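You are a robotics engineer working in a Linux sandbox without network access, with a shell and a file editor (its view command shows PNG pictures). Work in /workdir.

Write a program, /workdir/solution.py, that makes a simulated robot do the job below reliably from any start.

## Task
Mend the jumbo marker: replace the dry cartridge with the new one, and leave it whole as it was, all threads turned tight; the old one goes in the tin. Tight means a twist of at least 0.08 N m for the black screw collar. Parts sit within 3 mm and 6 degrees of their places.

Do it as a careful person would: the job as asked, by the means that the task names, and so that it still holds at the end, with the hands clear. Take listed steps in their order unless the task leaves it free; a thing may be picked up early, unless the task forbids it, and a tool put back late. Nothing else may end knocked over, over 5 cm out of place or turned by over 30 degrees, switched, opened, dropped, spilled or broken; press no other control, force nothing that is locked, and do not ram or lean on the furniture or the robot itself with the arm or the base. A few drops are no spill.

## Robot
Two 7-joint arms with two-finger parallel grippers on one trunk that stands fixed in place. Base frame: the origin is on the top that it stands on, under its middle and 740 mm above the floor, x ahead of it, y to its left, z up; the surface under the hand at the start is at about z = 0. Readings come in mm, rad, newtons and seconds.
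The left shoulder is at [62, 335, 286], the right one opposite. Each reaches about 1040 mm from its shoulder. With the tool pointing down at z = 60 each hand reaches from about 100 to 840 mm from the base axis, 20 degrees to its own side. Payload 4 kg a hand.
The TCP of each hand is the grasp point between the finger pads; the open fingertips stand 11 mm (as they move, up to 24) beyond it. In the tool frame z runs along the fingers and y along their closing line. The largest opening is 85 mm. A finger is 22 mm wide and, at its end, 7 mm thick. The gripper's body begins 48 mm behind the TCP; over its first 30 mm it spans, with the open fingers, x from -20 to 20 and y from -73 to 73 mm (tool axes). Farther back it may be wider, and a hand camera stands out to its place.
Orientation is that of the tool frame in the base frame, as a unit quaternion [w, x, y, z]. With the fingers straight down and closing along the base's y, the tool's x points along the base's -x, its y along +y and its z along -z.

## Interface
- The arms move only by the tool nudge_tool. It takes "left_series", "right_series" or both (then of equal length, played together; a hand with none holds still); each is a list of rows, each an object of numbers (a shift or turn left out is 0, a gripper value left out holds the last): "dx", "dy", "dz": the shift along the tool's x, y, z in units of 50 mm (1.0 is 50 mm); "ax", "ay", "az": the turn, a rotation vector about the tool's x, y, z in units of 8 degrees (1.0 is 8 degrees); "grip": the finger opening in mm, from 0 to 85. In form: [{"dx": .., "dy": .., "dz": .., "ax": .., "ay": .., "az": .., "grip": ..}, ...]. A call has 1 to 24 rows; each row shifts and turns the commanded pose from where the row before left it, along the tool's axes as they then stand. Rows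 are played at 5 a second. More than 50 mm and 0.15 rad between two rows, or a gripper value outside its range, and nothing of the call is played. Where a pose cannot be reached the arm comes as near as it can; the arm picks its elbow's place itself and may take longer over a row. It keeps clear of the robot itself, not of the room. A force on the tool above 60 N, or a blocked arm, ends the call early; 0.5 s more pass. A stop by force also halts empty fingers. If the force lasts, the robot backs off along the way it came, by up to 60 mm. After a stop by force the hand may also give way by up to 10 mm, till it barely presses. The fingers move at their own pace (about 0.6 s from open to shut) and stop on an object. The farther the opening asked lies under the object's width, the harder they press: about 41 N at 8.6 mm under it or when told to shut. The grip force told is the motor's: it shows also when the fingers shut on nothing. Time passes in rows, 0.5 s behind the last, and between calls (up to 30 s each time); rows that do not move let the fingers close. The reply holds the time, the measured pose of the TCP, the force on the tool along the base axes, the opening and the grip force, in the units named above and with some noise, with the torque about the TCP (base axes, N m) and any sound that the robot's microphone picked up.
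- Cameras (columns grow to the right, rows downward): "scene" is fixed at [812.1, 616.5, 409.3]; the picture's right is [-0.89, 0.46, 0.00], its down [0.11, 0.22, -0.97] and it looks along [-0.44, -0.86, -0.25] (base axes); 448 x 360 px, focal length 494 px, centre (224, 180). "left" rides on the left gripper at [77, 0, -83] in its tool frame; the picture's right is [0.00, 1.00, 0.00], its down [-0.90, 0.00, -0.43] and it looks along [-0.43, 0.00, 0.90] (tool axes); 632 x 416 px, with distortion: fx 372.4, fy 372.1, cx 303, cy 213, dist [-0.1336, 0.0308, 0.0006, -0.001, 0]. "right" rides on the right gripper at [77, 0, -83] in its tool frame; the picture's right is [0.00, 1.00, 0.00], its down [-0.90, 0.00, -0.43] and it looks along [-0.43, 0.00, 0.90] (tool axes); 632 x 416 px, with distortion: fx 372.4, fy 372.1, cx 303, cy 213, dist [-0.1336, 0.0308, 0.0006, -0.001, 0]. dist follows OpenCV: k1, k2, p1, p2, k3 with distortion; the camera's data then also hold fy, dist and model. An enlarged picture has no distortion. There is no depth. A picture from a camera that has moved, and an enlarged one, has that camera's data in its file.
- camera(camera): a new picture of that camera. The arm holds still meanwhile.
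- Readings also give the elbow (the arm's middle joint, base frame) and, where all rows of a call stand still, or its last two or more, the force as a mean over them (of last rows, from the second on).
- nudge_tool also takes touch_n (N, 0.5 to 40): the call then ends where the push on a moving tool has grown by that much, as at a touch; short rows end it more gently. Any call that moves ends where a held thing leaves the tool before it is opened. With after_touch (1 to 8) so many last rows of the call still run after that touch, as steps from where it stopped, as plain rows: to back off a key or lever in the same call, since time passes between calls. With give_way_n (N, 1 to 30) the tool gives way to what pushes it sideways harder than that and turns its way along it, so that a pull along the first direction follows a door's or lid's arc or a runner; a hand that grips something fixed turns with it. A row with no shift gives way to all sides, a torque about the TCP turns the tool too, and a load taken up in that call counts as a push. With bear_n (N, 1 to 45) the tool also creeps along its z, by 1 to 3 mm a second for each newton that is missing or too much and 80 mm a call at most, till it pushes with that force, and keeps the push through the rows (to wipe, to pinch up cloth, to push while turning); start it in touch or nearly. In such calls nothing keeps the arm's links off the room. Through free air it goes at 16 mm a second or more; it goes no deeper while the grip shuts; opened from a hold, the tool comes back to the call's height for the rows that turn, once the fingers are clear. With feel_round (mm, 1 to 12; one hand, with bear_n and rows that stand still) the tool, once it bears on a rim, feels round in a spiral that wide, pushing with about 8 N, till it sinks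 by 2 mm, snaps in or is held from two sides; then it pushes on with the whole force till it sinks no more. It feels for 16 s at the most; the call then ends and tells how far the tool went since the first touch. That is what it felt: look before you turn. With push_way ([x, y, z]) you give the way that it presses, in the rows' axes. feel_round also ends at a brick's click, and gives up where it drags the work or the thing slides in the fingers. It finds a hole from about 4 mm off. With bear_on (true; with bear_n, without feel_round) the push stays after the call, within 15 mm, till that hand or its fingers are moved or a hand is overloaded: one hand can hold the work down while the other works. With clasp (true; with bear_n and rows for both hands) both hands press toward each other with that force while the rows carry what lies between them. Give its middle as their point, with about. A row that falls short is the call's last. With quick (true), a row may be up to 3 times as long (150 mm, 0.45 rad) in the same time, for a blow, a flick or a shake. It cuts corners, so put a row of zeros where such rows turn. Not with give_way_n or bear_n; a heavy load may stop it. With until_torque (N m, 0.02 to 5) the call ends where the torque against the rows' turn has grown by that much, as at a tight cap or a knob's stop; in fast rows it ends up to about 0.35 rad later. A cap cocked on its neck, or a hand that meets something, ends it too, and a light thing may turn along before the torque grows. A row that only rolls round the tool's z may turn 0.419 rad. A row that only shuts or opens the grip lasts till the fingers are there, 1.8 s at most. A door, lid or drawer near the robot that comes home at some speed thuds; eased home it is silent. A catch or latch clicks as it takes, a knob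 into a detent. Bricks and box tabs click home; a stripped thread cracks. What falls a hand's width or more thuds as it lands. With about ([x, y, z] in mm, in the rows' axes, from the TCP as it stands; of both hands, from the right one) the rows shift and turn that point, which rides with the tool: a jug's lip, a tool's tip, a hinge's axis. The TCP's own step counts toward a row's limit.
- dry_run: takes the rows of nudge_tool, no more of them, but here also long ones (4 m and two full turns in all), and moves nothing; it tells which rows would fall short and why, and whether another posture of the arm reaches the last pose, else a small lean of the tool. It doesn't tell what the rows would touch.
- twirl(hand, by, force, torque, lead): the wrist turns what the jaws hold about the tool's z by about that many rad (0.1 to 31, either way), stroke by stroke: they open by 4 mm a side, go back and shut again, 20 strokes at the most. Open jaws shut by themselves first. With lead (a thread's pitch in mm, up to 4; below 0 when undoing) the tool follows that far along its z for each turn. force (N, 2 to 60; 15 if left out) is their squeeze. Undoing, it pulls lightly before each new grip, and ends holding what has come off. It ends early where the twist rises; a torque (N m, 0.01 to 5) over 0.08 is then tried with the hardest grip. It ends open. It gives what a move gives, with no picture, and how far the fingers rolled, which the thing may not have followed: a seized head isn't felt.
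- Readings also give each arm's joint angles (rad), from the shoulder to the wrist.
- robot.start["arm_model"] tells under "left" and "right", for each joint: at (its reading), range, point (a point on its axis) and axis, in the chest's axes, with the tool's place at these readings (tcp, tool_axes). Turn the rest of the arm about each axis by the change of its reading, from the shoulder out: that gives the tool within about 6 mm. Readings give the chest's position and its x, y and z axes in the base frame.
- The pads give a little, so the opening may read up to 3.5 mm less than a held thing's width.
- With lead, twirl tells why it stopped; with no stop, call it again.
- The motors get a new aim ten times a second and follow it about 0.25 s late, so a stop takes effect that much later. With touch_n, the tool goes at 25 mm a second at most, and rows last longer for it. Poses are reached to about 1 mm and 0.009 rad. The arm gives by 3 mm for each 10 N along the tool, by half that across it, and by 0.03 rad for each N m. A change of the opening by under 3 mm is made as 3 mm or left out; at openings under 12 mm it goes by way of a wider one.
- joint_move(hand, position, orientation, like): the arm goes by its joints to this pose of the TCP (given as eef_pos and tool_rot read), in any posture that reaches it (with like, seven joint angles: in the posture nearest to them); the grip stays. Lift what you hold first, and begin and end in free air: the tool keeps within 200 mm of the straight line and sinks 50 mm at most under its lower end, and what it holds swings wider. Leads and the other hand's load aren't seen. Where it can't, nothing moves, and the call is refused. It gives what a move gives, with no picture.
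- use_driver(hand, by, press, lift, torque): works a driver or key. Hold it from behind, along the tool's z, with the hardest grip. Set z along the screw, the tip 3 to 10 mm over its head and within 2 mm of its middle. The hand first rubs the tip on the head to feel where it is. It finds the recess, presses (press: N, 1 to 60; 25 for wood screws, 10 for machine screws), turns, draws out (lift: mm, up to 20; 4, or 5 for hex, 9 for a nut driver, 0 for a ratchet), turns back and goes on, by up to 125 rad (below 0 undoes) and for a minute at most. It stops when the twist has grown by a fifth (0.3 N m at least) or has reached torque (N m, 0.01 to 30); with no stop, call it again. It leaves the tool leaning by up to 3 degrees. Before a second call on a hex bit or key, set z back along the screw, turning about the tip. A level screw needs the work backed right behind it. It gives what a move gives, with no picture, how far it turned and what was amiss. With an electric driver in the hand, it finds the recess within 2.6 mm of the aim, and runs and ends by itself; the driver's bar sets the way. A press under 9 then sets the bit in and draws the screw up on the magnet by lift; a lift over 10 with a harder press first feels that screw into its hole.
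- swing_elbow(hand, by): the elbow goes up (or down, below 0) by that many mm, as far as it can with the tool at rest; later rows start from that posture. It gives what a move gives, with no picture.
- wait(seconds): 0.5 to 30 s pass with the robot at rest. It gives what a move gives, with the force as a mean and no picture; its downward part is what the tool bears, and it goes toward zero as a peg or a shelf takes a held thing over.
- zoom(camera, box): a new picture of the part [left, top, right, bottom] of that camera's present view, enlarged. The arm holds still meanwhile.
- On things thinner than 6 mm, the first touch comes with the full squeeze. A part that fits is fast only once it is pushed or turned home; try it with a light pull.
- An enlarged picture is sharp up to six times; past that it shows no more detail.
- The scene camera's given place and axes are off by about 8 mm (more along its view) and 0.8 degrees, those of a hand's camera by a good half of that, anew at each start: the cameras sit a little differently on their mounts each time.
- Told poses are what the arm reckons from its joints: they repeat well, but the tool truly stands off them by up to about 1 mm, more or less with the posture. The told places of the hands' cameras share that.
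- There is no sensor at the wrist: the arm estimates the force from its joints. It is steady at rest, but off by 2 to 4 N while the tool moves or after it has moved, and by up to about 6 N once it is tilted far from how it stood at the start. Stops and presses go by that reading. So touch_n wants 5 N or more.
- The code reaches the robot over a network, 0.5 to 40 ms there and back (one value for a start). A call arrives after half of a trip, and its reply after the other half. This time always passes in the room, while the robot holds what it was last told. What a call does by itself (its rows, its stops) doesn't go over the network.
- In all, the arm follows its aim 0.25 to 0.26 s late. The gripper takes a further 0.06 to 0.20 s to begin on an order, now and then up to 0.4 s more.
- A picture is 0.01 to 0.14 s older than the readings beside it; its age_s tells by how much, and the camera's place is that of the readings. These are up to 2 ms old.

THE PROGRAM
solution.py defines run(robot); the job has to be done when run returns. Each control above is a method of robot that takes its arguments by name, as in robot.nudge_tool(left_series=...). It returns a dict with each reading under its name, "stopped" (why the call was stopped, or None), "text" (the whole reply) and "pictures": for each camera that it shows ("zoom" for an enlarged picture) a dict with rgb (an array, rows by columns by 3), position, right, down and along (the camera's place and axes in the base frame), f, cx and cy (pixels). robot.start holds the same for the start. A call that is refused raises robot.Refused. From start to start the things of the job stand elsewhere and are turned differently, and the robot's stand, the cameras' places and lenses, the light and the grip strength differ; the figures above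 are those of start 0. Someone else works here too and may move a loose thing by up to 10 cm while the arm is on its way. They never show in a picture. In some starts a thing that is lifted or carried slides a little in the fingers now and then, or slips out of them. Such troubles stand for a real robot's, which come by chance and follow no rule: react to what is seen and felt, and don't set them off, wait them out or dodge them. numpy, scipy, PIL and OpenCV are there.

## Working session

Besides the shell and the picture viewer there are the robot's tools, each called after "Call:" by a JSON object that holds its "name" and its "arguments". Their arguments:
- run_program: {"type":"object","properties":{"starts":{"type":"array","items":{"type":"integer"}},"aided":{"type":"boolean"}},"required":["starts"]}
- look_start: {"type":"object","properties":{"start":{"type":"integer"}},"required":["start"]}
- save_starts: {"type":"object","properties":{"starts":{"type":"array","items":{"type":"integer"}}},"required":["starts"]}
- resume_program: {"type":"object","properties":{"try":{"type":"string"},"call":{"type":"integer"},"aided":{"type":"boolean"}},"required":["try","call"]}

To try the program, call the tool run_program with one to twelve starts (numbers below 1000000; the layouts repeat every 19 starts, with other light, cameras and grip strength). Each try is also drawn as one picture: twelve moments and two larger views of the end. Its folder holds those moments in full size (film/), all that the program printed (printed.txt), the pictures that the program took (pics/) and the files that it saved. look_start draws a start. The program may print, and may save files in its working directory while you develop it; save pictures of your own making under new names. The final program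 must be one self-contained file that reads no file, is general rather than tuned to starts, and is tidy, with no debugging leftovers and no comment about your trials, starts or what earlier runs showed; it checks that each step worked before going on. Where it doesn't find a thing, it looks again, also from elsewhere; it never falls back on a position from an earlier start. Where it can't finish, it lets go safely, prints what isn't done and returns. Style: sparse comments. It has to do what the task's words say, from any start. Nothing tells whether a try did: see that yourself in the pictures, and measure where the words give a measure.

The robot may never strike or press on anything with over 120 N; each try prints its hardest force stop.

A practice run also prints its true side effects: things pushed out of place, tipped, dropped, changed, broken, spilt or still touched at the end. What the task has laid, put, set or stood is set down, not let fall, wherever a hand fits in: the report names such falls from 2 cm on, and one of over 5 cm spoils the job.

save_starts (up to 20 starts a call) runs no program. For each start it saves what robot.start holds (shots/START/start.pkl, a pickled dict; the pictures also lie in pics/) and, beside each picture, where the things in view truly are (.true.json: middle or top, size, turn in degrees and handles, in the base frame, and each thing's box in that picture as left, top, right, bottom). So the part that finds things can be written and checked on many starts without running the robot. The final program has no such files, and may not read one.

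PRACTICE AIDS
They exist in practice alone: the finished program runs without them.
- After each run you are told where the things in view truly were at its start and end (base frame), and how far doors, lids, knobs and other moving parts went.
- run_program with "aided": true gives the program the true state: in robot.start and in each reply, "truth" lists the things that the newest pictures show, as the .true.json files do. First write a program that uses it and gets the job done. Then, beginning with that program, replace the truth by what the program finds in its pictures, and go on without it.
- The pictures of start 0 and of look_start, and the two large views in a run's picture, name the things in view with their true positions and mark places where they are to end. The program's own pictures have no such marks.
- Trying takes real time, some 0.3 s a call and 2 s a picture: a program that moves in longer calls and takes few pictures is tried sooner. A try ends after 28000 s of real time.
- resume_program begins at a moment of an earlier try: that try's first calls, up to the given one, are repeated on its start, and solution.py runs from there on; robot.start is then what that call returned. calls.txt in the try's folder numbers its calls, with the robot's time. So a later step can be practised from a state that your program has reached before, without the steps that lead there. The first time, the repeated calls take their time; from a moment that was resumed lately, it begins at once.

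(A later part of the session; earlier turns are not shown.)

```bash
cd /workdir && cat src/e_job.py; cat mk.sh dev/inject.py dev/q1.py dev/wrap.py dev/after.sh dev/brief.sh
```

```text
# ---------------------------------------------------------------- the job

def opening_for(part):
    return 2 * part.radius + 16


def upright_lean(arm):
    """The lean at which the held part stands upright."""
    lean = np.degrees(np.arctan2(-arm.in_hand.axis[0], -arm.in_hand.axis[2]))
    return next((near for near in (0, arm.lean) if abs(lean - near) < 2), lean)


def around(arm):
    """Headings all round, the nearest first."""
    return sorted(arm.in_range(*range(15, 375, 30))[:-1], key=lambda az: abs(az - arm.az))


class Job(Bench):
    """Its steps tell whether they are done, and can be taken up again from wherever they ended."""

    def persist(self, step, part):
        for _ in range(TRIES):
            try:
                if step(part):
                    return
            except Lost as lost:
                print('lost', lost.args[0].name, lost.args[1])  # dev
                self.recover(*lost.args)
        raise Trouble(f'the {part.name} would not go where it should')

    def recover(self, part, near):
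        self.left.grip(np.clip(self.left.width, opening_for(part), 85))
        if not self.loose.pop(part, None) and self.over_marker(near):
            with suppress(Lost):
                self.sight(part)
                return
        self.loose[part] = self.search(self.right if part is DRY else self.left, part, near)

    def over_marker(self, place):
        return np.hypot(*(place - self.post)[:2]) < 30

    def in_the_way(self, part):
        """Whether a loose part takes room that the right hand needs."""
        return min(beside(box, part.points(self.loose[part])).min() for box in self.right_hand()) < 15

    # ------------------------------------------------------------ picking up

    def take(self, arm, part, pose, grasp):
        self.travel(arm, *grasp[:3], grip=grasp.opening)
        arm.go(at(grasp.place, min(part.points(pose)[:, 2].max() + 32, TRAVEL)), within=1)
        if arm.lower(grasp.place[2], 8, step=5) and arm.position[2] > grasp.place[2] + 3:
            raise Lost(part, pose.middle)
        arm.go(grasp.place, within=0.8)
        arm.grip(part.shut)
        if not arm.grips:
            arm.grip(grasp.opening)
            raise Lost(part, pose.middle)
        closing = arm.axes[:, 1]
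        across = pose.axis @ closing
        axis = unit(pose.axis - across * closing) if abs(across) < 0.7 else np.sign(across) * closing
        arm.hold(part, Pose(pose.middle - (pose.middle - arm.position) @ closing * closing, axis))
        self.loose.pop(part, None)

    def grasps(self, arm, part, pose, slanted=False):
        """Ways to take a loose part; slanted, such that a lying one can be stood up by a quarter turn of the wrist."""
        openings = opening_for(part), 2 * part.radius + 7
        if abs(pose.axis[2]) > 0.7:
            return [Grasp(pose.middle + UP * part.grasp, az, lean, opening)
                    for lean in (0, -20, -35) for opening in openings for az in around(arm)]
        az, spare = azimuth(pose.axis), part.length / 2 - 12
        if slanted:
            ways = [(min(part.grasp, part.length / 2 - 3.5), *arm.in_range(az), -45, opening) for opening in openings]
        else:
            ways = [(share * spare, way, lean, opening) for lean in (0, -30, 30) for share in (0, 0.4, -0.4, 0.7, -0.7, 1, -1)
                    for opening in openings for way in arm.in_range(az, az + 180)]
            ways += [(0, way, lean, part.length + 10) for lean in (0, -30) for way in arm.in_range(az + 90, az - 90) if part.length < 70]
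        grasps = []
        for along, az, lean, opening in ways:
            place = pose.middle + along * pose.axis
            floor = max(self.level(pose.middle), place[2] - part.radius - 2)
            grasps.append(Grasp(at(place, floor + 1.5 + finger_depth(2 * part.radius, lean)), az, lean, opening))
        return grasps

    def refind(self, arm, part):
        """Checks that a loose part is still where it was."""
        last = self.loose[part]
        self.travel(arm, last.middle, lean=0, grip=85)
        floor = self.level(last.middle) + 1 if last.axis[2] > 0.7 else -np.inf
        pose, match = locate([arm.cover(arm.look())], part, [last], (6, 6, 0.3, 0.5, 0.5, 10), 9, floor)
        print('refind', part.name, pose.middle - last.middle, match)  # dev
        if match < 0.4:
            raise Lost(part, last.middle)
        self.loose[part] = pose
        return pose

    def pick(self, arm, part, upright=False):
        """Picks up a loose part, if need be so that it can be held upright. Tells whether there was room for that."""
        pose = self.refind(arm, part)
        if upright and pose.axis[2] < -0.7:
            return False
        grasp = self.plan(arm, part, self.grasps(arm, part, pose, upright))
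        if not grasp and self.steady:
            self.withdraw_right()
            return self.pick(arm, part, upright)
        if not grasp:
            return False
        self.take(arm, part, pose, grasp)
        arm.shift(UP * 25, step=6)
        return True

    def move_aside(self, part):
        """Lays a loose part on a free spot, or else the neighbour that hems it in; then it has to be found anew."""
        left, points = self.left, part.points(self.loose[part])
        gaps = {other: np.hypot(*(points - pose.middle).T[:2]).min() for other, pose in self.loose.items() if other is not DRY}
        for other in sorted(gaps, key=lambda other: other is not part and gaps[other]):
            if gaps[other] < 60 and self.pick(left, other) and self.lay_aside(left):
                raise Lost(other, self.loose[other].middle)
        raise Trouble(f'the {part.name} lies where it cannot be taken')

    def draw(self, part):
        """Takes a part off the marker with the left hand. Tells whether it came."""
        left = self.left
        for _ in range(3):
            pose = self.sight(part)
            if part is COLLAR:
                return self.unscrew(pose)
            shortfall = max(0, DRY.rim + 25 - pose.middle[2] - part.grasp)
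            self.take(left, part, pose, Grasp(pose.middle + UP * (part.grasp + shortfall), FRONT, 0, opening_for(part)))
            if shortfall < 5 and not left.shift(UP * (part.rim + 15 + part.length / 2 - pose.middle[2]), step=3.5):
                return True
            # A cartridge that sits low is first pulled up by its end, and then taken afresh.
            if shortfall >= 5:
                left.shift(UP * 35, step=4)
            left.grip(opening_for(part))
        return False

    def unscrew(self, pose):
        left = self.left
        place = pose.middle + UP * COLLAR.grasp
        self.travel(left, place, -15)
        for stroke in range(8):
            left.go(place, -15, step=20, within=0.5 if stroke == 0 else 2)
            left.grip(0)
            if not left.grips:
                break
            left.shift(UP * 1.7, 285)
            place = at(place, min(place[2] + 1.7, COLLAR.seat + COLLAR.grasp + 7))
            if stroke >= 3:
                left.hold(COLLAR, Pose(left.position - UP * COLLAR.grasp, UP))
                if not left.shift(UP * 20, step=3, touch_n=8):
                    left.shift(UP * 35, step=10)
                    return True
            left.grip(45)
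        left.grip(50)
        return False

    # ------------------------------------------------------------ putting down

    def resting(self, arm, spot, az, lean):
        """The grasp in which the held part, or else the fingers, rest on the spot."""
        axes = frame(az, lean)
        depth = max(-(arm.part.points(arm.in_hand) @ axes[2]).min(), finger_depth(arm.width, lean))
        return Grasp(at(spot - axes @ arm.in_hand.middle, self.level(spot) + depth), az, lean, arm.width + 14)

    def lay(self, arm, grasp):
        """Lets go of the held part once it rests as planned. Tells whether it did."""
        part = arm.part
        self.travel(arm, *grasp[:3])
        arm.go(grasp.place + UP * 32)
        if not arm.lower(grasp.place[2] - 12) or arm.position[2] > grasp.place[2] + 11:
            arm.rise(TRAVEL)
            return False
        self.loose[part] = arm.load
        arm.grip(grasp.opening)
        arm.shift(UP * 25, step=8)
        return True

    def lay_aside(self, arm):
        """Puts the held part on a free spot: standing if it is upright in the hand, else lying with its top toward the left."""
        axis, standing = arm.in_hand.axis, upright_lean(arm)
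        if abs(axis[1]) > 0.7:
            lean = 0
        elif abs(standing) < 40:
            lean = standing
        else:
            lean = -60 if abs(standing) > 140 else np.clip(wrap(2 * standing - 180) / 2, -45, 45)
        own = azimuth(frame(0, lean) @ axis)
        spots = sorted(map(self.on_board, TURNING), key=lambda spot: -min([200] + [np.linalg.norm(pose.middle - spot) for pose in self.loose.values()]))
        grasp = self.plan(arm, arm.part, [self.resting(arm, spot, *arm.in_range(way - own), lean)
                                          for way in (110, 150, 190, 330, 20) for spot in spots])
        return bool(grasp) and self.lay(arm, grasp)

    def insert(self, goal, rim, az):
        """Lowers the held part upright past rim, and lets go when its middle is at goal. Tells whether it got there."""
        left, part = self.left, self.left.part

        def aim(height, offset):
            lean, foot = upright_lean(left), left.in_hand.middle - left.in_hand.axis * part.length / 2
            return at(goal + offset, height) - frame(az, lean) @ foot, az, lean

        self.travel(left, *aim(0, 0))
        self.inspect()
        for offset in [0] + [heading(way) for way in (0, 180, 90, 270)]:
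            place, _, lean = aim(rim + 5, offset)
            left.go(at(place, np.clip(left.goal[2], place[2], place[2] + 12)), az, lean, within=1)
            if left.lower(place[2], step=4) and left.position[2] > place[2] + 2:
                left.shift(UP * 5)
                self.inspect()
                continue
            if self.over_marker(goal) or part is NIB:
                self.inspect(from_side=self.over_marker(goal))
                left.go(*aim(rim + 5, offset), within=0.4)
            left.lower(aim(goal[2] - part.length / 2 - 8, offset)[0][2], part.push, step=2)
            if left.load.middle[2] > goal[2] + 3.5:
                self.inspect()
            if left.load.middle[2] < goal[2] + 3.5:
                left.grip(opening_for(part))
                left.shift(UP * 25, step=8)
                return True
            left.shift(UP * max(2, place[2] + 5 - left.goal[2]), step=5)
        return False

    def park(self, part):
        """Stands the held part on the mat, or the nib in its hole."""
        left = self.left
        spots = [self.nib_hole] if part is NIB else [self.on_board(spot) for spot in PARKING]
        for spot in spots:
            grasp = self.plan(left, part, [self.resting(left, spot, az, upright_lean(left)) for az in around(left)])
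            level = self.level(spot)
            goal = at(spot, level + part.length / 2 - (10 if part is NIB else 0))
            if grasp and self.insert(goal, level, grasp.az):
                self.loose[part] = Pose(goal, UP)
                return True
        return self.lay_aside(left)

    # ------------------------------------------------------------ seating

    def press(self, part):
        """Presses a part home with the shut fingertips. Tells whether it is home."""
        left = self.left
        home = part.seat + part.length / 2 + fingertip(0)
        for force in (8, 12) if part is NIB else (30, 40, 40):
            pose = self.sight(part)
            lift = pose.middle[2] - part.seat
            if lift < 1.5 and (part is not CAP or 'snap' in self.link.heard):
                return True
            left.rise(home + lift + 8)
            left.grip(0)
            left.go(at(pose.middle, home + lift + 8), within=0.8)
            left.lower(home - 18, force, step=1.5)
            left.shift(UP * 15, step=5)
        return self.sight(part).middle[2] < part.seat + 1.5

    def screw(self):
        """Turns the collar down and tight. Tells whether it is."""
        left = self.left
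        pose = self.sight(COLLAR)
        strokes = int(np.clip((pose.middle[2] - COLLAR.seat - 0.8) / 1.6, 0, 3))
        self.travel(left, pose.middle, 285)
        left.go(pose.middle + UP * COLLAR.grasp, step=20, within=0.5)
        for stroke in range(strokes):
            left.shift(UP * 0, 285)
            left.grip(0)
            stopped = left.shift(-UP * (2.4 if stroke == 0 else 1.6), -5, until_torque=0.5)
            left.grip(45)
            if stopped:
                break
        left.shift(UP * 0, 200)
        tight = False
        for _ in range(6):
            reply = self.link.call('twirl', hand='left', by=8.0, force=15, torque=0.2, lead=2)
            left.sync()
            tight = reply['fingers rolled'] < 0.2 and 'torque asked' in reply['text']
            if tight:
                break
        left.grip(50)
        return self.sight(COLLAR).middle[2] < COLLAR.seat + 1.2 and tight

    # ------------------------------------------------------------ the steps

    def remove(self, part):
        if part not in self.loose:
            return bool(self.left.part or self.draw(part)) and self.park(part)
        if part is not NIB and self.in_the_way(part):
            self.move_aside(part)
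        return True

    def hand_over(self):
        left, right = self.left, self.right
        self.travel(left, self.axis, FRONT)
        self.inspect()
        self.release_barrel()
        place = at(left.load.middle, left.position[2] - DRY.grasp)
        right.go(place - 70 * TOWARD, lean=-90)
        self.inspect()
        right.go(place - 6 * TOWARD, step=15, within=1)
        right.grip(0)
        if not right.grips:
            raise Trouble('the right hand missed the dry cartridge')
        pose = left.load
        left.grip(45)
        right.hold(DRY, pose)
        left.shift(UP * 60)

    def discard(self, part):
        right = self.right
        if part in self.loose:
            if not self.pick(right, part):
                if beside(self.tin, part.points(self.loose[part])).max() < 2:
                    return True
                raise Trouble(f'the {part.name} lies where it cannot be taken')
        elif not right.part:
            if not self.draw(part):
                return False
            self.hand_over()
        right.rise(TRAVEL)
        right.go(at(self.tin.place, 220), lean=0)
        for _ in range(3):
            before = self.tin.place
            self.find_tin(before)
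            shift = np.linalg.norm(self.tin.place - before)
            if right.position[2] < 135 and shift < 10:
                break
            right.go(at(self.tin.place, 130 if shift < 40 else right.goal[2]))
        lean = np.clip(wrap(2 * upright_lean(right) - 180) / 2, -45, 45)
        ways = right.in_range(*(self.tin.yaw + turn + askew for turn in (0, 180) for askew in (0, -20, 20)))
        grasp = self.plan(right, part, [self.resting(right, self.tin.place, az, lean) for az in sorted(ways, key=lambda az: abs(az - right.az))])
        if not grasp or not self.lay(right, grasp):
            return False
        right.rise(TRAVEL, grip=85)
        self.find_tin(self.tin.place)
        pose = self.loose[part] = self.look_in_tin() or self.loose[part]
        if beside(self.tin, part.points(pose)).max() > 2:
            raise Lost(part, pose.middle)
        return True

    def install(self, part):
        left = self.left
        if part in self.loose:
            if self.loose[part].axis[2] > 0.7 and not self.in_the_way(part):
                self.hold_barrel()
            if not self.pick(left, part, upright=True):
                self.move_aside(part)
        self.hold_barrel()
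        self.link.heard = ''
        if left.part and not self.insert(at(self.axis, part.seat + part.rest), part.rim, FRONT + 180 * (upright_lean(left) < -10)):
            if self.lay_aside(left):
                raise Lost(part, self.loose[part].middle)
            return False
        if self.screw() if part is COLLAR else self.press(part):
            return True
        self.draw(part)
        return False

    def let_go(self):
        """Sets down what is held and takes both hands away."""
        for arm in self.link.arms:
            with suppress(Trouble, Lost, self.link.robot.Refused):
                if arm.part and not self.lay_aside(arm):
                    for _ in range(4):
                        if arm.lower(arm.goal[2] - 70):
                            break
            if arm is self.left or not self.steady:
                arm.grip(min(85, arm.width + 16))
                arm.rise(OUTLOOK)
        if self.steady:
            self.release_barrel()
            self.right.shift(20 * UP - 30 * TOWARD)


def run(robot):
    job = Job(robot)
    steps = [(f'take off the {part.name}', job.remove, part) for part in (CAP, COLLAR, NIB)]
    steps += [('lay the dry cartridge in the tin', job.discard, DRY)]
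    steps += [(f'fit the {part.name}', job.install, part) for part in (NEW, NIB, COLLAR, CAP)]
    try:
        job.survey()
        while steps:
            job.persist(*steps[0][1:])
            steps.pop(0)
    except (Trouble, robot.Refused) as trouble:
        print(f'Stopped: {trouble}. Not done: {", ".join(step[0] for step in steps)}.')
    job.let_go()
#!/bin/bash
cd /workdir; cat src/*.py | grep -v '# dev$' > final.py; cat src/*.py dev/wrap.py "$@" > solution.py; python3 -m py_compile solution.py final.py && wc -l final.py


# dev: lets a part fall in mid-carry. PLAN maps a start's fingerprint index to (part, n-th long carrying move, share of the move)
PLACES = {3: [940, 568, 352], 23: [897, 521, 509], 33: [1035, 863, 640], 8: [795, 627, 401], 5: [1056, -508, 456], 17: [1247, -67, 453], 35: [1017, 500, 374], 26: [1072, 491, 337], 27: [969, 474, 505], 21: [979, 586, 383], 9: [1032, 529, 363], 2: [1026, 507, 394], 11: [832, 665, 411], 25: [938, 637, 398], 13: [806, 1019, 409], 6: [903, 573, 491], 14: [974, 515, 497], 19: [620, 680, 426], 29: [1184, 781, 531], 30: [1004, 546, 405], 24: [1047, 972, 447], 55: [1576, 90, 551], 36: [1528, -38, 703], 7: [732, 643, 487], 0: [812, 616, 409], 31: [837, 584, 536], 22: [868, 617, 338], 20: [928, 549, 504], 10: [964, 525, 438], 18: [947, 549, 441], 15: [913, 607, 390], 32: [787, 644, 439], 37: [921, 542, 505], 12: [951, 955, 477], 16: [1231, 765, 454], 4: [846, 562, 492], 1: [952, 581, 357], 28: [826, 642, 458], 34: [820, 658, 389]}
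def which(p): return min(PLACES, key=lambda k: np.linalg.norm(np.subtract(PLACES[k], p)))
def inject(plans):
    global _run
    base = _run
    def go(robot):
        key = which(robot.start['pictures']['scene']['position'])
        todo = list(plans(key)); print('inject', key, todo); count = {}
        play = Arm.play
        def rigged(self, rows, **o):
            way = sum(np.hypot(np.hypot(r.get('dx', 0), r.get('dy', 0)), r.get('dz', 0)) for r in rows) * 50
            flat = np.linalg.norm((sum(np.array([r.get(k, 0) for k in ('dx', 'dy', 'dz')]) for r in rows) * 50 @ self.aim.T)[:2])
            if self.part and flat > 55:
                n = count[self.part.name] = count.get(self.part.name, 0) + 1
                for name, k, share, *tilt in todo:
                    if self.part.name.startswith(name) and k == n:
                        cut = int(share * (len(rows) - 1))
                        if tilt:
                            Arm.play = play; play(self, rows[:cut + 1]); self.sync(); az = self.az
                            self.shift(UP * 0, tilt[1] if len(tilt) > 1 else az, tilt[0]); print('DROPPING tilted', name)
                            w = self.width; part = self.part; self.grip(w + 14); self.shift(UP * 0, az, 0); self.part = part; Arm.play = rigged
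                            return play(self, [{'dz': 0.}])
                        rows = [dict(r) for r in rows]; rows[cut]['grip'] = self.width + 14; print('DROPPING', name)
            return play(self, rows, **o)
        Arm.play = rigged
        base(robot)
    _run = go
inject(lambda key: {6: [('dry', 1, .2)], 7: [('dry', 1, .9)], 8: [('new', 1, .4)], 17: [('new', 1, .3, -50)], 9: [('cap', 2, .95)], 10: [('collar', 2, .8)],
                    1: [('cap', 1, .9, -70, 90)], 2: [('collar', 1, .8, -70, 120)]}.get(key, []))


# ================================================================ dev wrapper
import traceback, builtins
np.set_printoptions(precision=2, suppress=True, linewidth=200)
_log = open('log.txt', 'w')
def _w(s):
    _log.write(s + '\n'); _log.flush()
def print(*a):
    _w('      ## ' + ' '.join(str(x) for x in a))
SHORT = {'cartridge': 'NEW', 'dry cartridge': 'DRY', 'felt nib': 'NIB', 'black screw collar': 'COL', 'jumbo marker cap': 'CAP', 'jumbo marker barrel': 'BAR', 'tin': 'TIN', 'refill work board': 'BOARD', 'jumbo marker leaflet': 'LEAF'}
class Logged:
    def __init__(s, robot):
        s.r = robot; s.Refused = robot.Refused; s.n = 0; s.T = {}; s.start = s.eat(dict(robot.start), 'start')
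    def eat(s, rep, line):
        ch = []
        for t in rep.pop('truth', None) or []:
            if 'centre' in t:
                k = SHORT.get(t['name'], t['name']); v = (*[round(x) for x in t['centre']], round(t['yaw']), round(t['tilt']))
                if s.T.get(k) != v: ch.append(f'{k}{v}'.replace(' ', ''))
                s.T[k] = v
        _w(line + ('   {' + ' '.join(ch) + '}' if ch else ''))
        return rep
    def __getattr__(s, name):
        def f(**kw):
            s.n += 1
            try: rep = dict(getattr(s.r, name)(**kw))
            except s.Refused as e:
                _w(f'{s.n} {name} REFUSED {e}'); raise
            h = kw.get('hand') or kw.get('camera') or ('left' if 'left_series' in kw else 'right')
            line = f"{s.n} {name[:3]} {h[0]}"
            if name not in ('camera', 'zoom', 'dry_run'):
                q = rep[h + '_tool_rot']; R = Rotation.from_quat([*q[1:], q[0]]).as_matrix(); az = azimuth(R[:, 1]) - 90
                lean = np.degrees(np.arctan2(R[:, 2] @ heading(az), -R[2, 2]))
                opts = ' '.join(f'{k[:5]}={v}' for k, v in kw.items() if k in ('touch_n', 'until_torque', 'bear_n', 'feel_round'))
                o = 'right' if h == 'left' else 'left'
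                line += f" t{rep['clock']:.0f} {rep[h+'_eef_pos']} az{az:.1f} ln{lean:.1f} F{rep[h+'_force']} Tz{rep[h+'_ft_torque'][2]} w{rep[h+'_width']} g{rep[h+'_grasp_force']:.0f} oz{rep[o+'_eef_pos'][2]} oT{rep[o+'_ft_torque'][2]} {opts}".replace(', ', ',')
                extra = [l for l in rep['text'].split('\n') if l and not l.startswith(('left_', 'right_', 'clock', 'chest', 'left joints allow', 'right joints allow', 'truth', 'Truth'))]
                if extra: line += ' >> ' + ' | '.join(extra)[:260]
            return s.eat(rep, line)
        return f
def dev_tin(job):
    t = job.link.robot.T['TIN']; return np.array([t[0], t[1], 0.]), t[3]
_run = run
def run(robot):
    try: _run(Logged(robot))
    except Exception:
        _w(traceback.format_exc()); builtins.print(traceback.format_exc()[-600:])
#!/bin/bash
mkdir -p /tmp/l; sed -n '/DROPPING\|## lost/,$p' $1/log.txt > /tmp/l/log.txt; grep -m2 -o 'thud.*' /tmp/l/log.txt | cut -c1-160; dev/brief.sh /tmp/l 130 | head -${2:-40}
#!/bin/bash
# notes of a run with the call before each
awk '/^ +## /{ if (last!="") print "      ["n"]"; last=""; print; next } /^[0-9]+ /{n=$1; last=$0}' $1/log.txt | sed 's/array//g; s/Pose(middle=//; s/  */ /g' | awk '/^ \[[0-9]+\]$/{printf "%s",$0; next}{print}' | cut -c1-${2:-150}
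```

```bash
cd /workdir && dev/after.sh runs/028_start17 80; echo ------; dev/after.sh runs/028_start9 60
```

```text
thud   {NEW(466,93,22,-82,86)}
 ## DROPPING tilted new
 [182] ## lost new cartridge [443.7 123.2 244.6]
 [193] ## spotted new cartridge 0.80260426 [470.7 77.7 19. ] 8
 [201] ## examined ([468.6 , 76.16, 18.19]), axis=([0.99, 0.13, 0.01])) 0.8556034482758621
 [209] ## votes [ 0.86 0.29 0.87 -0.05] ([468.65, 76.07, 18.52]), axis=([0.99, 0.13, 0.01])) 0.8621830209481808
 [211] ## refind new cartridge [ 0.4 0.27 -0.04] 0.9818181818181818
 [213] ## refind new cartridge [-0.14 -0.03 -0.03] 0.9363636363636364
 [228] ## lost new cartridge [510.6 252.56 18.58]
 [234] ## spotted new cartridge 0.8609619 [507.6 249.56 19. ] 108
 [242] ## examined ([507.96, 249.87, 19.78]), axis=([-0.34, 0.94, -0. ])) 0.9123931623931624
 [250] ## votes [ 0.96 0.05 0.94 -0.05] ([507.68, 249.68, 19.25]), axis=([-0.33, 0.94, -0. ])) 0.9585152838427947
 [252] ## refind new cartridge [-0.09 0.19 -0.04] 1.0
 [254] ## refind new cartridge [ 0.02 0.22 -0.03] 1.0
 [263] ## lost new cartridge [507.61 250.09 19.17]
 [269] ## spotted new cartridge 0.84028816 [577.11 207.09 19. ] 116
 [277] ## examined ([576.02, 208.43, 18.4 ]), axis=([-0.42, 0.91, -0. ])) 1.0
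 [285] ## votes [ 0.99 0.04 0.95 -0.11] ([576.11, 208.34, 18.56]), axis=([-0.42, 0.91, -0. ])) 0.9537767756482526
 [287] ## refind new cartridge [ 0.01 -0.31 -0.06] 0.990909090909091
 [289] ## refind new cartridge [ 0.3 -0.03 -0. ] 1.0
 [305] ## lost new cartridge [396.88 153.33 24.4 ]
 [311] ## spotted new cartridge 0.8590574 [398.88 155.33 19. ] 112
 [319] ## examined ([400.22, 154.66, 18.59]), axis=([-0.34, 0.94, -0. ])) 1.0
 [327] ## votes [ 1. 0. 0.95 -0.11] ([400.4 , 154.54, 18.75]), axis=([-0.34, 0.94, -0. ])) 0.970917225950783
 [329] ## refind new cartridge [-0.17 -0.67 -0.02] 1.0
 [331] ## refind new cartridge [ 0.14 0.18 -0.04] 0.9818181818181818
 [347] ## lost new cartridge [395.64 152.92 18.49]
 [353] ## spotted new cartridge 0.86224777 [395.14 152.42 19. ] 112
 [361] ## examined ([394.05, 152.95, 17.59]), axis=([-0.34, 0.94, -0. ])) 1.0
 [369] ## votes [ 1. 0. 0.95 -0.11] ([394.49, 152.93, 18.19]), axis=([-0.34, 0.94, -0. ])) 0.8922558922558923
 [371] ## refind new cartridge [ 0.18 -0.94 -0.02] 1.0
 [373] ## refind new cartridge [-0.02 0.54 0.01] 0.990909090909091
 [388] ## lost new cartridge [396.21 152.77 19.88]
 [394] ## spotted new cartridge 0.86351806 [395.71 152.27 19. ] 112
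 [402] ## examined ([394.54, 153.41, 17.12]), axis=([-0.34, 0.94, -0. ])) 1.0
 [410] ## votes [ 1. 0. 0.95 -0.11] ([394.92, 153.27, 17.55]), axis=([-0.34, 0.94, -0. ])) 0.9550561797752809
 [412] ## refind new cartridge [ 0.45 -1.17 -0.01] 0.9818181818181818
 [414] ## refind new cartridge [0.1 0.79 0.02] 0.990909090909091
 [429] ## lost new cartridge [396.16 153.51 17.67]
 [436] ## spotted new cartridge 0.8683358 [395.66 153.01 19. ] 112
 [444] ## examined ([397.12, 152.86, 20.32]), axis=([-0.34, 0.94, 0.01])) 0.9873417721518988
 [452] ## votes [ 1. 0. 0.97 -0.05] ([395.93, 152.98, 18.53]), axis=([-0.34, 0.94, -0. ])) 0.75
 [454] ## refind new cartridge [-0.42 -1.35 -0.06] 0.9727272727272728
 [456] ## refind new cartridge [0.11 1.64 0.02] 1.0
 [471] ## lost new cartridge [396.07 153.24 18.49]
 [477] ## spotted new cartridge 0.8657517 [395.57 150.24 19. ] 112
 [486] ## examined ([394.86, 152.92, 18.56]), axis=([-0.34, 0.94, -0.01])) 1.0
 [494] ## votes [ 1. 0. 0.95 -0.09] ([395. , 152.86, 18.65]), axis=([-0.34, 0.94, -0. ])) 0.9730941704035875
 ## Stopped: the new cartridge would not go where it should. Not done: fit the new cartridge, fit the nib, fit the collar, fit the
------
thud   {CAP(473,51,24,149,91)}
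 ## DROPPING cap
 [296] ## lost cap [428.5 -2.2 210.4]
 [300] ## sight cap [-0.57 -0.29 12.88] 0.1504424778761062
 [303] ## sight cap [ 2.33 -1.52 13.44] 0.18502202643171806
 [313] ## spotted cap 0.82170486 [476.5 53.3 24.2] 60
 [321] ## examined ([473.9 , 50.19, 24.9 ]), axis=([ 0.52, 0.85, -0.06])) 0.7836990595611285
 [329] ## votes [ 0.73 -0.08 0.7 0.09] ([472.8 , 49.1 , 24.33]), axis=([-0.52, -0.85, 0.07])) 0.631762652705061
 [331] ## refind cap [-0.07 -0.04 0.01] 0.8064516129032258
 [333] ## refind cap [-0.05 0.03 0.02] 0.8064516129032258
 ## Stopped: the cap lies where it cannot be taken. Not done: fit the cap.
```

```bash
cd /workdir && sed -n '/DROPPING/,$p' runs/028_start1/log.txt | cut -c1-260 | head -150
```

```text
      ## DROPPING tilted cap
38 nud l t53 [476.4,53.8,209.8] az89.7 ln-69.9 F[0.2,-2.8,-1.6] Tz0.03 w43.6 g0 oz81.4 oT0.07    {CAP(556,-22,24,141,91)}
39 nud l t56 [476.7,53.9,210.3] az14.7 ln0.3 F[0.1,-0.2,0.1] Tz0.0 w43.6 g0 oz81.4 oT0.08  >> heard: thud, thud   {CAP(925,88,-725,-13,91)}
40 nud l t57 [476.6,54.0,210.0] az14.8 ln0.2 F[0.1,-0.4,0.0] Tz-0.01 w43.6 g0 oz81.4 oT0.08 
      ## lost cap [476.6  54.  210. ]
41 nud l t58 [476.6,54.0,210.0] az14.8 ln0.2 F[0.0,-0.3,0.0] Tz0.0 w46.8 g0 oz81.4 oT0.07 
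42 nud l t59 [476.1,54.0,269.7] az14.8 ln-0.1 F[0.4,-0.5,-1.4] Tz0.04 w46.8 g0 oz81.4 oT0.08 
43 nud l t61 [489.5,200.4,270.6] az14.8 ln-0.1 F[-0.1,-1.1,0.2] Tz0.13 w46.8 g0 oz81.4 oT0.07 
44 nud r t62 [431.7,-6.3,81.4] az-74.8 ln-80.0 F[-2.2,0.4,-4.4] Tz-0.11 w50.4 g0 oz270.6 oT0.19 
45 nud r t64 [449.7,-75.2,93.4] az-74.9 ln-79.9 F[-0.4,1.7,-3.0] Tz0.13 w50.4 g0 oz270.7 oT0.18 
46 nud r t66 [449.7,-74.9,300.8] az-74.8 ln-80.0 F[-0.5,2.0,-5.0] Tz0.01 w50.4 g0 oz270.6 oT0.18 
47 joi r t67 [469.2,-144.5,300.2] az-74.9 ln-79.9 F[-1.2,1.4,-5.0] Tz0.04 w50.4 g0 oz270.7 oT0.18 
48 joi r t78 [400.6,-370.2,329.8] az-0.1 ln0.3 F[2.0,0.9,-2.3] Tz-0.03 w50.4 g0 oz270.6 oT0.17 
49 dry l
50 nud l t80 [475.7,52.7,269.8] az0.3 ln-0.2 F[-0.3,-0.3,-0.2] Tz0.14 w85.2 g0 oz329.8 oT-0.03 
51 cam l   {NIB(430,0,138,90,0)}
      ## spotted cap 0.3917483 [432.1 214.5  24.2] 88
52 dry l
53 nud l t83 [432.4,103.9,210.7] az-269.8 ln0.2 F[0.2,-1.1,-0.5] Tz0.08 w85.2 g0 oz329.8 oT-0.02 
54 cam l
55 zoo l
56 dry l
57 nud l t86 [541.7,214.5,209.7] az-179.8 ln0.5 F[-0.9,-1.6,0.0] Tz0.41 w85.2 g0 oz329.8 oT-0.04 
58 cam l
59 zoo l
      ## examined Pose(middle=array([420.13, 211.8 ,  29.62]), axis=array([-0.03, -1.  ,  0.04])) 0.244
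      ## spotted cap 0.3058058 [432.1 222.   24.2] 176
60 dry l
61 nud l t87 [541.7,221.2,210.6] az-180.0 ln0.3 F[-0.6,-0.4,-0.8] Tz0.33 w85.2 g0 oz329.7 oT-0.04 
62 cam l
63 zoo l
64 dry l
65 nud l t90 [431.8,111.2,210.3] az90.0 ln0.1 F[0.7,-0.3,-2.0] Tz0.1 w85.2 g0 oz329.8 oT-0.03 
66 cam l
67 zoo l
      ## examined Pose(middle=array([420.39, 212.58,  24.65]), axis=array([-0.04, -1.  ,  0.02])) 0.25
68 dry l
69 nud l t91 [432.1,111.2,270.5] az-269.8 ln-0.0 F[0.3,-0.1,-0.4] Tz0.02 w85.2 g0 oz329.8 oT-0.03 
70 nud l t94 [476.6,53.2,270.3] az-180.0 ln0.1 F[-0.4,-0.9,0.0] Tz0.08 w85.2 g0 oz329.8 oT-0.03 
71 cam l
      ## spotted cap 0.39907163 [372.1 219.5  24.2] 136
72 dry l
73 nud l t96 [481.5,220.0,209.9] az-180.0 ln0.2 F[0.4,-1.0,-0.1] Tz0.12 w85.2 g0 oz329.7 oT-0.03 
74 cam l
75 zoo l
76 dry l
77 nud l t99 [372.0,108.4,210.5] az90.0 ln-0.2 F[0.6,1.4,-0.3] Tz0.2 w85.2 g0 oz329.8 oT-0.04 
78 cam l
79 zoo l
      ## examined Pose(middle=array([377.18, 223.51,  28.72]), axis=array([-0.6 ,  0.8 , -0.05])) 0.04582210242587601
      ## spotted cap 0.32828087 [422.1  -3.   24.2] 108
80 dry l
81 nud l t102 [545.8,2.0,209.8] az-180.0 ln0.3 F[0.1,-0.3,0.7] Tz0.16 w85.2 g0 oz329.8 oT-0.04 
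82 cam l
83 zoo l
84 dry l
85 nud l t105 [436.0,-108.2,209.9] az-270.0 ln0.3 F[1.4,0.0,0.3] Tz0.04 w85.2 g0 oz329.8 oT-0.04 
86 cam l
87 zoo l
      ## examined Pose(middle=array([430.11,   0.91,  69.38]), axis=array([0., 0., 1.])) 0.6268115942028986
88 dry l
89 nud l t107 [364.5,-87.5,209.6] az52.9 ln0.3 F[0.4,-0.9,1.1] Tz0.25 w85.2 g0 oz329.7 oT-0.04 
90 cam l
91 zoo l
92 dry l
93 nud l t112 [496.5,88.3,210.1] az-127.0 ln-0.1 F[-0.2,-1.6,-0.1] Tz0.25 w85.2 g0 oz329.8 oT-0.04 
94 cam l
95 zoo l
      ## votes [0.63 0.   0.45 0.6 ] Pose(middle=array([430.31,   1.  ,  67.72]), axis=array([-0.02, -0.05, -1.  ])) 0.41733181299885974
96 dry l
97 nud l t113 [496.4,88.2,270.2] az-127.0 ln-0.1 F[0.1,-0.3,0.5] Tz0.07 w85.2 g0 oz329.8 oT-0.04 
98 nud l t119 [467.0,18.1,269.4] az46.6 ln0.0 F[0.6,-0.2,0.4] Tz0.13 w85.2 g0 oz329.8 oT-0.03 
99 nud l t120 [459.7,-0.1,269.8] az0.1 ln0.0 F[0.6,-0.5,-0.2] Tz0.15 w85.2 g0 oz329.8 oT-0.03 
100 cam l
      ## spotted cap 0.313599 [435.34 215.81  24.2 ] 80
101 dry l
102 nud l t124 [434.7,105.8,210.3] az-269.7 ln0.4 F[0.3,-0.7,-0.4] Tz0.16 w85.2 g0 oz329.8 oT-0.05 
103 cam l
104 zoo l
105 dry l
106 nud l t126 [544.5,215.7,209.7] az-179.8 ln0.3 F[0.4,-0.9,-0.7] Tz0.08 w85.2 g0 oz329.8 oT-0.04 
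107 cam l
108 zoo l
      ## examined Pose(middle=array([428.18, 208.25,  29.12]), axis=array([1.  , 0.07, 0.05])) 0.23904382470119523
      ## spotted cap 0.28898123 [432.84   0.81  24.2 ] 120
109 dry l
110 nud l t128 [544.3,215.8,270.9] az-180.0 ln0.2 F[-0.2,-1.5,-1.0] Tz-0.06 w85.2 g0 oz329.8 oT-0.03 
111 nud l t133 [459.5,199.8,270.4] az-0.0 ln-0.1 F[0.7,-1.3,0.5] Tz0.17 w85.2 g0 oz329.8 oT-0.04 
112 cam l
      ## spotted cap 0.3978259 [435.61 160.81  24.2 ] 132
113 dry l
114 nud l t138 [541.6,163.5,209.4] az-179.8 ln0.1 F[0.4,-0.4,0.7] Tz0.31 w85.2 g0 oz329.8 oT-0.03 
115 cam l
116 zoo l
117 dry l
118 nud l t141 [431.5,53.2,209.5] az-269.7 ln0.1 F[0.0,-0.4,-0.7] Tz0.31 w85.2 g0 oz329.8 oT-0.03 
119 cam l   {DRY(430,0,74,90,0)}
120 zoo l
      ## examined Pose(middle=array([429.46, 161.26,  49.04]), axis=array([-0.01, -1.  , -0.  ])) 0.19548872180451127
      ## spotted cap 0.3392394 [433.11 -11.69  24.2 ] 4
121 dry l
122 nud l t144 [537.4,9.7,210.0] az-179.8 ln0.2 F[-1.2,-0.1,0.6] Tz0.06 w85.2 g0 oz329.8 oT-0.03 
123 cam l
124 zoo l
125 dry l
126 nud l t147 [428.1,-100.1,210.4] az90.0 ln0.1 F[1.6,-0.4,-0.3] Tz0.06 w85.2 g0 oz329.8 oT-0.03 
127 cam l
128 zoo l
      ## examined Pose(middle=array([430.21,   0.31,  69.53]), axis=array([ 0., -0.,  1.])) 0.6534296028880866
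129 dry l
130 nud l t149 [470.5,-101.9,209.4] az-248.1 ln0.1 F[-0.8,-0.1,0.4] Tz-0.02 w85.2 g0 oz329.8 oT-0.03 
131 cam l
132 zoo l
133 dry l
134 nud l t154 [389.1,102.8,210.5] az-68.1 ln0.1 F[1.4,-1.2,1.2] Tz0.23 w85.2 g0 oz329.7 oT-0.03 
135 cam l
136 zoo l
      ## votes [0.66 0.   0.46 0.6 ] Pose(middle=array([430.07,   0.77,  67.75]), axis=array([ 0.02, -0.07, -1.  ])) 0.4331065759637188
137 dry l
138 nud l t155 [390.0,102.4,270.7] az-68.2 ln-0.2 F[-0.3,-0.4,0.5] Tz0.04 w85.2 g0 oz329.7 oT-0.04 
139 nud l t161 [435.9,-94.1,269.4] az-257.3 ln0.3 F[1.0,0.2,0.4] Tz0.14 w85.2 g0 oz329.8 oT-0.03 
140 nud l t164 [460.1,-199.7,269.0] az0.3 ln-0.2 F[0.9,-0.2,0.3] Tz0.17 w85.2 g0 oz329.8 oT-0.04 
141 cam l
      ## spotted cap 0.34517893 [432.57  10.81  24.2 ] 176
142 dry l
143 nud l t167 [427.7,-121.2,210.0] az-269.7 ln0.0 F[0.6,-0.9,-1.1] Tz0.17 w85.2 g0 oz329.7 oT-0.04 
144 cam l
145 zoo l
146 dry l
147 nud l t170 [537.5,-9.9,210.0] az-179.5 ln0.2 F[0.1,-0.4,0.5] Tz0.11 w85.2 g0 oz329.8 oT-0.04 
148 cam l
149 zoo l
      ## examined Pose(middle=array([430.3 ,   0.58,  69.67]), axis=array([0.  , 0.01, 1.  ])) 0.64
150 dry l
151 nud l t174 [391.3,-102.5,209.7] az69.6 ln-0.2 F[0.2,0.0,1.2] Tz0.19 w85.2 g0 oz329.8 oT-0.04 
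152 cam l
153 zoo l
154 dry l
155 nud l t179 [468.2,103.9,210.1] az-110.4 ln0.0 F[-0.5,-1.8,0.8] Tz0.16 w85.2 g0 oz329.8 oT-0.03 
156 cam l
157 zoo l
      ## votes [0.65 0.   0.46 0.6 ] Pose(middle=array([430.26,   1.13,  67.59]), axis=array([-0.02, -0.08, -1.  ])) 0.448512585812357
      ## spotted cap 0.29666063 [430.07   0.81  24.2 ] 176
158 dry l
159 nud l t180 [468.7,103.5,270.5] az-110.5 ln0.0 F[0.5,-0.5,0.7] Tz0.09 w85.2 g0 oz329.7 oT-0.03 
160 nud l t185 [566.7,101.6,269.6] az62.3 ln-0.0 F[0.6,-1.2,0.2] Tz0.16 w85.2 g0 oz329.8 oT-0.03 
161 nud l t188 [600.2,101.4,269.7] az0.5 ln-0.1 F[0.1,-2.2,-0.1] Tz0.07 w85.2 g0 oz329.8 oT-0.04 
162 cam l
      ## spotted cap 0.20366094 [755.48 255.62  24.2 ] 112
163 dry l
```

```bash
cd /workdir && grep -n 'LEAF' runs/028_start1/log.txt | cut -c1-330; echo; sed -n '/DROPPING/,$p' runs/028_start1/log.txt | sed -n '150,400p' | grep -v ' cam \| zoo \| dry ' | cut -c1-200 | tail -120
```

```text
1:start   {NEW(424,170,69,90,0) COL(430,0,122,90,0) CAP(430,0,150,90,0) BAR(430,0,63,90,0) LEAF(184,8,133,92,0) TIN(460,-210,23,90,0) BOARD(460,0,22,90,0)}
393:330 nud l t328 [35.0,-109.1,214.7] az-0.2 ln0.1 F[8.1,-5.2,7.4] Tz-0.22 w83.6 g0 oz329.8 oT0.05    {LEAF(88,16,160,75,24)}
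394:331 nud l t329 [33.8,-105.8,212.6] az0.0 ln0.1 F[13.3,-7.0,11.5] Tz-0.2 w82.8 g0 oz329.8 oT0.03    {LEAF(88,16,161,75,24)}
395:332 nud l t330 [30.6,-104.9,211.4] az0.2 ln-0.3 F[14.1,-6.6,15.2] Tz-0.09 w82.4 g0 oz329.8 oT0.03    {LEAF(88,12,161,72,24)}
401:336 nud l t332 [22.1,-99.8,263.6] az0.3 ln-0.6 F[1.5,-2.0,0.4] Tz0.19 w85.5 g0 oz329.8 oT0.03    {LEAF(109,5,154,72,16)}
402:337 nud r t333 [400.0,-369.9,329.8] az-0.1 ln0.2 F[0.3,-0.8,-2.0] Tz0.03 w66.4 g0 oz263.6 oT0.23    {LEAF(109,5,155,72,17)}

165 nud l t190 [349.2,100.5,270.6] az0.3 ln0.0 F[0.7,-0.1,0.9] Tz0.11 w85.2 g0 oz329.8 oT-0.04 
      ## spotted cap 0.48234242 [250.48 150.96  24.2 ] 92
168 nud l t195 [358.9,151.9,209.8] az-179.2 ln0.3 F[0.5,-0.1,0.0] Tz0.33 w85.2 g0 oz329.8 oT-0.03 
172 nud l t200 [248.7,151.4,210.9] az0.3 ln-0.1 F[1.7,-1.0,-0.2] Tz0.05 w85.2 g0 oz329.7 oT-0.03 
      ## examined Pose(middle=array([249.14, 147.03,  21.29]), axis=array([-0.08,  1.  ,  0.01])) 0.2689393939393939
      ## spotted cap 0.48609927 [247.98 110.96  24.2 ] 64
176 nud l t206 [356.5,110.6,210.1] az-179.7 ln0.2 F[-1.5,-1.3,0.4] Tz0.14 w85.2 g0 oz329.8 oT-0.03 
180 nud l t211 [246.0,110.7,210.6] az0.3 ln0.1 F[1.5,-0.5,-0.2] Tz-0.05 w85.2 g0 oz329.8 oT-0.03 
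      ## examined Pose(middle=array([249.16, 114.78,  22.73]), axis=array([0.07, 1.  , 0.02])) 0.19245283018867926
184 nud l t212 [246.0,110.0,271.2] az0.6 ln0.1 F[0.2,-0.7,-0.9] Tz0.07 w85.2 g0 oz329.8 oT-0.03 
185 nud l t215 [350.0,-99.5,270.9] az0.5 ln0.0 F[-0.2,-0.6,-0.1] Tz0.38 w85.2 g0 oz329.7 oT0.06 
      ## spotted cap 0.3421605 [437.71   5.96  24.2 ] 120
188 nud l t218 [421.4,-114.0,210.2] az-269.6 ln0.2 F[-0.6,-0.6,0.2] Tz0.28 w85.2 g0 oz329.7 oT0.06 
192 nud l t221 [530.9,-4.4,210.3] az-179.8 ln0.2 F[-0.8,-1.0,0.2] Tz0.24 w85.2 g0 oz329.7 oT0.06 
      ## examined Pose(middle=array([430.17,   0.22,  69.79]), axis=array([-0., -0.,  1.])) 0.6353790613718412
196 nud l t223 [531.6,43.8,209.6] az-156.5 ln-0.0 F[-0.1,-0.9,-0.3] Tz0.1 w85.2 g0 oz329.7 oT0.07 
200 nud l t228 [329.2,-43.7,210.0] az23.2 ln-0.1 F[0.6,0.0,0.7] Tz0.37 w85.2 g0 oz329.7 oT0.06 
      ## votes [0.63 0.   0.47 0.6 ] Pose(middle=array([429.83,   0.35,  68.4 ]), axis=array([ 0.06,  0.01, -1.  ])) 0.3741496598639456
      ## spotted cap 0.3013896 [430.21   0.96  24.2 ] 120
204 nud l t231 [414.5,-119.5,209.1] az-269.8 ln0.1 F[0.7,0.9,-0.3] Tz0.03 w85.2 g0 oz329.7 oT0.05 
208 nud l t234 [524.3,-9.2,209.8] az-180.0 ln0.1 F[-0.4,-1.1,1.0] Tz0.07 w85.2 g0 oz329.7 oT0.07 
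      ## examined Pose(middle=array([424.52,   1.13,  60.88]), axis=array([ 0.99, -0.16,  0.03])) 0.29454545454545455
212 nud l t235 [524.4,-9.3,269.6] az-179.8 ln0.0 F[0.7,-0.4,-0.4] Tz0.16 w85.2 g0 oz329.7 oT0.06 
213 nud l t236 [459.7,0.3,269.6] az-179.9 ln-0.1 F[0.4,-1.4,0.6] Tz0.13 w85.2 g0 oz329.6 oT0.06 
      ## spotted cap 0.32848883 [422.84   0.81  24.2 ] 92
216 nud l t238 [544.3,0.8,209.8] az-179.8 ln0.1 F[0.0,-0.4,0.4] Tz0.09 w85.2 g0 oz329.7 oT0.05 
220 nud l t241 [434.6,-109.9,210.6] az-269.6 ln0.1 F[0.6,-0.2,-0.5] Tz0.16 w85.2 g0 oz329.7 oT0.05 
      ## examined Pose(middle=array([430.09,   0.63,  69.09]), axis=array([0., 0., 1.])) 0.6472727272727272
224 nud l t243 [364.4,-88.2,210.7] az54.0 ln-0.3 F[-0.5,0.1,0.1] Tz0.2 w85.2 g0 oz329.6 oT0.05 
228 nud l t248 [494.6,89.3,210.8] az-126.0 ln0.3 F[-0.2,-1.4,0.2] Tz0.02 w85.2 g0 oz329.7 oT0.04 
      ## votes [0.64 0.   0.45 0.6 ] Pose(middle=array([430.11,   0.68,  67.65]), axis=array([-0.02, -0.04, -1.  ])) 0.4233409610983982
      ## spotted cap 0.32297373 [397.84 210.81  24.2 ] 116
232 nud l t250 [505.9,211.3,210.9] az-180.0 ln0.3 F[-0.3,-1.0,0.6] Tz0.12 w85.2 g0 oz329.7 oT0.05 
236 nud l t254 [397.6,101.2,209.9] az-269.7 ln0.0 F[0.5,0.3,0.5] Tz0.08 w85.2 g0 oz329.7 oT0.04 
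      ## examined Pose(middle=array([408.29, 208.03,  31.66]), axis=array([-1.  , -0.05, -0.08])) 0.1557632398753894
240 nud l t255 [397.1,100.8,271.2] az-269.7 ln-0.0 F[1.3,0.9,-1.4] Tz0.32 w85.2 g0 oz329.7 oT0.04 
241 nud l t258 [459.7,201.0,270.3] az-179.5 ln0.1 F[-0.6,-0.7,0.3] Tz0.21 w85.2 g0 oz329.7 oT0.04 
      ## spotted cap 0.39778864 [255.61 143.31  24.2 ] 92
244 nud l t260 [357.3,141.2,210.8] az-179.7 ln-0.1 F[0.7,-0.3,0.7] Tz0.21 w85.2 g0 oz329.6 oT0.06 
248 nud l t265 [247.5,141.1,210.5] az0.3 ln-0.1 F[1.5,-0.5,0.7] Tz0.09 w85.2 g0 oz329.7 oT0.05 
      ## examined Pose(middle=array([249.64, 145.14,  21.96]), axis=array([-0.06,  1.  ,  0.  ])) 0.2830188679245283
      ## spotted cap 0.3865773 [380.61 160.81  24.2 ] 4
252 nud l t268 [380.3,50.7,209.6] az-269.8 ln0.3 F[0.1,0.4,0.1] Tz0.12 w85.2 g0 oz329.7 oT0.06 
256 nud l t271 [490.4,161.2,210.2] az-179.7 ln0.3 F[-0.4,-1.6,0.9] Tz0.11 w85.2 g0 oz329.7 oT0.05 
      ## examined Pose(middle=array([380.28, 175.82,  28.75]), axis=array([ 1.  , -0.01,  0.02])) 0.24497991967871485
260 nud l t272 [490.0,160.9,270.7] az-179.8 ln0.2 F[0.1,-0.6,-0.4] Tz0.16 w85.2 g0 oz329.7 oT0.06 
261 nud l t275 [460.6,-199.7,269.2] az-179.8 ln0.3 F[0.3,-1.4,0.3] Tz0.05 w85.2 g0 oz329.7 oT0.05 
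      ## spotted cap 0.34136567 [425.07  10.81  24.2 ] 28
264 nud l t278 [437.3,-120.7,209.6] az-269.6 ln0.3 F[0.1,-1.1,1.8] Tz0.33 w85.2 g0 oz329.7 oT0.06 
268 nud l t281 [547.5,-10.1,210.2] az-179.5 ln0.3 F[0.4,-1.1,1.1] Tz0.25 w85.2 g0 oz329.7 oT0.06 
      ## examined Pose(middle=array([430.24,   0.45,  69.74]), axis=array([0., 0., 1.])) 0.6340579710144928
272 nud l t285 [422.0,-109.2,210.1] az85.8 ln0.2 F[0.1,-0.4,-0.5] Tz-0.05 w85.2 g0 oz329.7 oT0.05 
276 nud l t290 [437.8,111.1,210.7] az-93.6 ln-0.1 F[0.3,-0.5,1.3] Tz0.13 w85.2 g0 oz329.7 oT0.06 
      ## votes [0.63 0.   0.45 0.6 ] Pose(middle=array([430.23,   1.11,  67.74]), axis=array([-0. , -0.1, -1. ])) 0.4781609195402299
      ## spotted cap 0.29936692 [427.57   3.31  24.2 ] 24
280 nud l t291 [437.8,110.5,270.3] az-94.0 ln-0.2 F[0.4,-0.1,-1.1] Tz0.4 w85.2 g0 oz329.7 oT0.06 
281 nud l t294 [599.4,100.5,270.4] az-179.8 ln0.5 F[0.4,0.5,0.4] Tz0.15 w85.2 g0 oz329.7 oT0.05 
      ## spotted cap 0.3428505 [415.48  -4.38  24.2 ] 108
284 nud l t295 [551.8,7.6,209.1] az-179.7 ln0.2 F[0.2,-0.6,-0.4] Tz0.1 w85.2 g0 oz329.7 oT0.06 
288 nud l t298 [443.4,-103.8,210.6] az-269.7 ln-0.1 F[0.7,-0.3,0.5] Tz0.09 w85.2 g0 oz329.8 oT0.06 
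      ## examined Pose(middle=array([429.94,   0.36,  69.57]), axis=array([-0., -0.,  1.])) 0.644927536231884
292 nud l t299 [421.9,-108.5,209.1] az85.9 ln0.0 F[0.2,-0.8,0.1] Tz0.14 w85.2 g0 oz329.8 oT0.05 
296 nud l t304 [438.1,110.8,210.1] az-94.0 ln0.0 F[0.9,-1.1,0.2] Tz0.1 w85.2 g0 oz329.8 oT0.04 
      ## votes [0.64 0.   0.46 0.6 ] Pose(middle=array([430.02,   0.97,  67.78]), axis=array([ 0.  , -0.09, -1.  ])) 0.4765714285714286
      ## spotted cap 0.2983968 [422.98   0.62  24.2 ] 120
301 nud l t306 [437.4,110.5,270.6] az-94.1 ln0.1 F[0.6,0.4,-0.5] Tz0.22 w85.2 g0 oz329.8 oT0.05 
302 nud l t308 [349.2,99.9,270.5] az-179.8 ln-0.1 F[0.8,-0.2,1.0] Tz0.31 w85.2 g0 oz329.7 oT0.05 
      ## spotted cap 0.39090773 [422.98 198.46  24.2 ] 84
305 nud l t310 [531.8,199.8,209.8] az-179.5 ln0.1 F[-0.5,-0.3,-0.5] Tz0.19 w85.2 g0 oz329.8 oT0.05 
309 nud l t313 [422.8,88.2,209.8] az-269.6 ln0.2 F[0.5,0.0,0.7] Tz0.17 w85.2 g0 oz329.8 oT0.05 
      ## examined Pose(middle=array([427.35, 210.57,  18.34]), axis=array([ 0.03, -1.  ,  0.02])) 0.24279835390946503
      ## spotted cap 0.38722676 [175.48 165.96  24.2 ] 64
313 nud l t317 [277.2,166.4,211.3] az-179.4 ln0.0 F[1.1,-1.0,1.2] Tz0.07 w85.2 g0 oz329.7 oT0.05 
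      ## examined Pose(middle=array([164.96, 168.44,  15.57]), axis=array([0.57, 0.82, 0.  ])) 0.19834710743801653
317 nud l t318 [277.3,166.8,270.9] az-179.5 ln0.0 F[0.1,-1.0,0.2] Tz0.04 w85.2 g0 oz329.8 oT0.04 
318 nud l t320 [350.6,-100.7,269.7] az-179.7 ln0.1 F[0.5,0.5,0.3] Tz0.07 w85.2 g0 oz329.8 oT0.04 
      ## spotted cap 0.7522429 [162.71  13.46  24.2 ] 176
321 nud l t322 [264.8,15.8,210.8] az-179.7 ln-0.0 F[0.9,0.1,-0.4] Tz0.16 w85.2 g0 oz329.7 oT0.04 
      ## examined Pose(middle=array([148.81,   3.31,  16.27]), axis=array([ 0.02, -1.  , -0.01])) 0.058333333333333334
      ## spotted cap 0.71725804 [ 147.71 -104.04   24.2 ] 176
326 nud l t323 [250.7,-105.6,209.6] az-179.7 ln0.1 F[-0.1,-1.0,0.6] Tz0.18 w85.2 g0 oz329.8 oT0.04 
330 nud l t328 [35.0,-109.1,214.7] az-0.2 ln0.1 F[8.1,-5.2,7.4] Tz-0.22 w83.6 g0 oz329.8 oT0.05    {LEAF(88,16,160,75,24)}
331 nud l t329 [33.8,-105.8,212.6] az0.0 ln0.1 F[13.3,-7.0,11.5] Tz-0.2 w82.8 g0 oz329.8 oT0.03    {LEAF(88,16,161,75,24)}
332 nud l t330 [30.6,-104.9,211.4] az0.2 ln-0.3 F[14.1,-6.6,15.2] Tz-0.09 w82.4 g0 oz329.8 oT0.03    {LEAF(88,12,161,72,24)}
      ## examined Pose(middle=array([ 128.33, -104.62,   12.07]), axis=array([-0.99,  0.05,  0.13])) 0.2533783783783784
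335 nud l t331 [30.5,-104.8,211.4] az0.2 ln-0.3 F[14.0,-6.6,14.9] Tz-0.14 w82.4 g0 oz329.8 oT0.04 
336 nud l t332 [22.1,-99.8,263.6] az0.3 ln-0.6 F[1.5,-2.0,0.4] Tz0.19 w85.5 g0 oz329.8 oT0.03    {LEAF(109,5,154,72,16)}
337 nud r t333 [400.0,-369.9,329.8] az-0.1 ln0.2 F[0.3,-0.8,-2.0] Tz0.03 w66.4 g0 oz263.6 oT0.23    {LEAF(109,5,155,72,17)}
```

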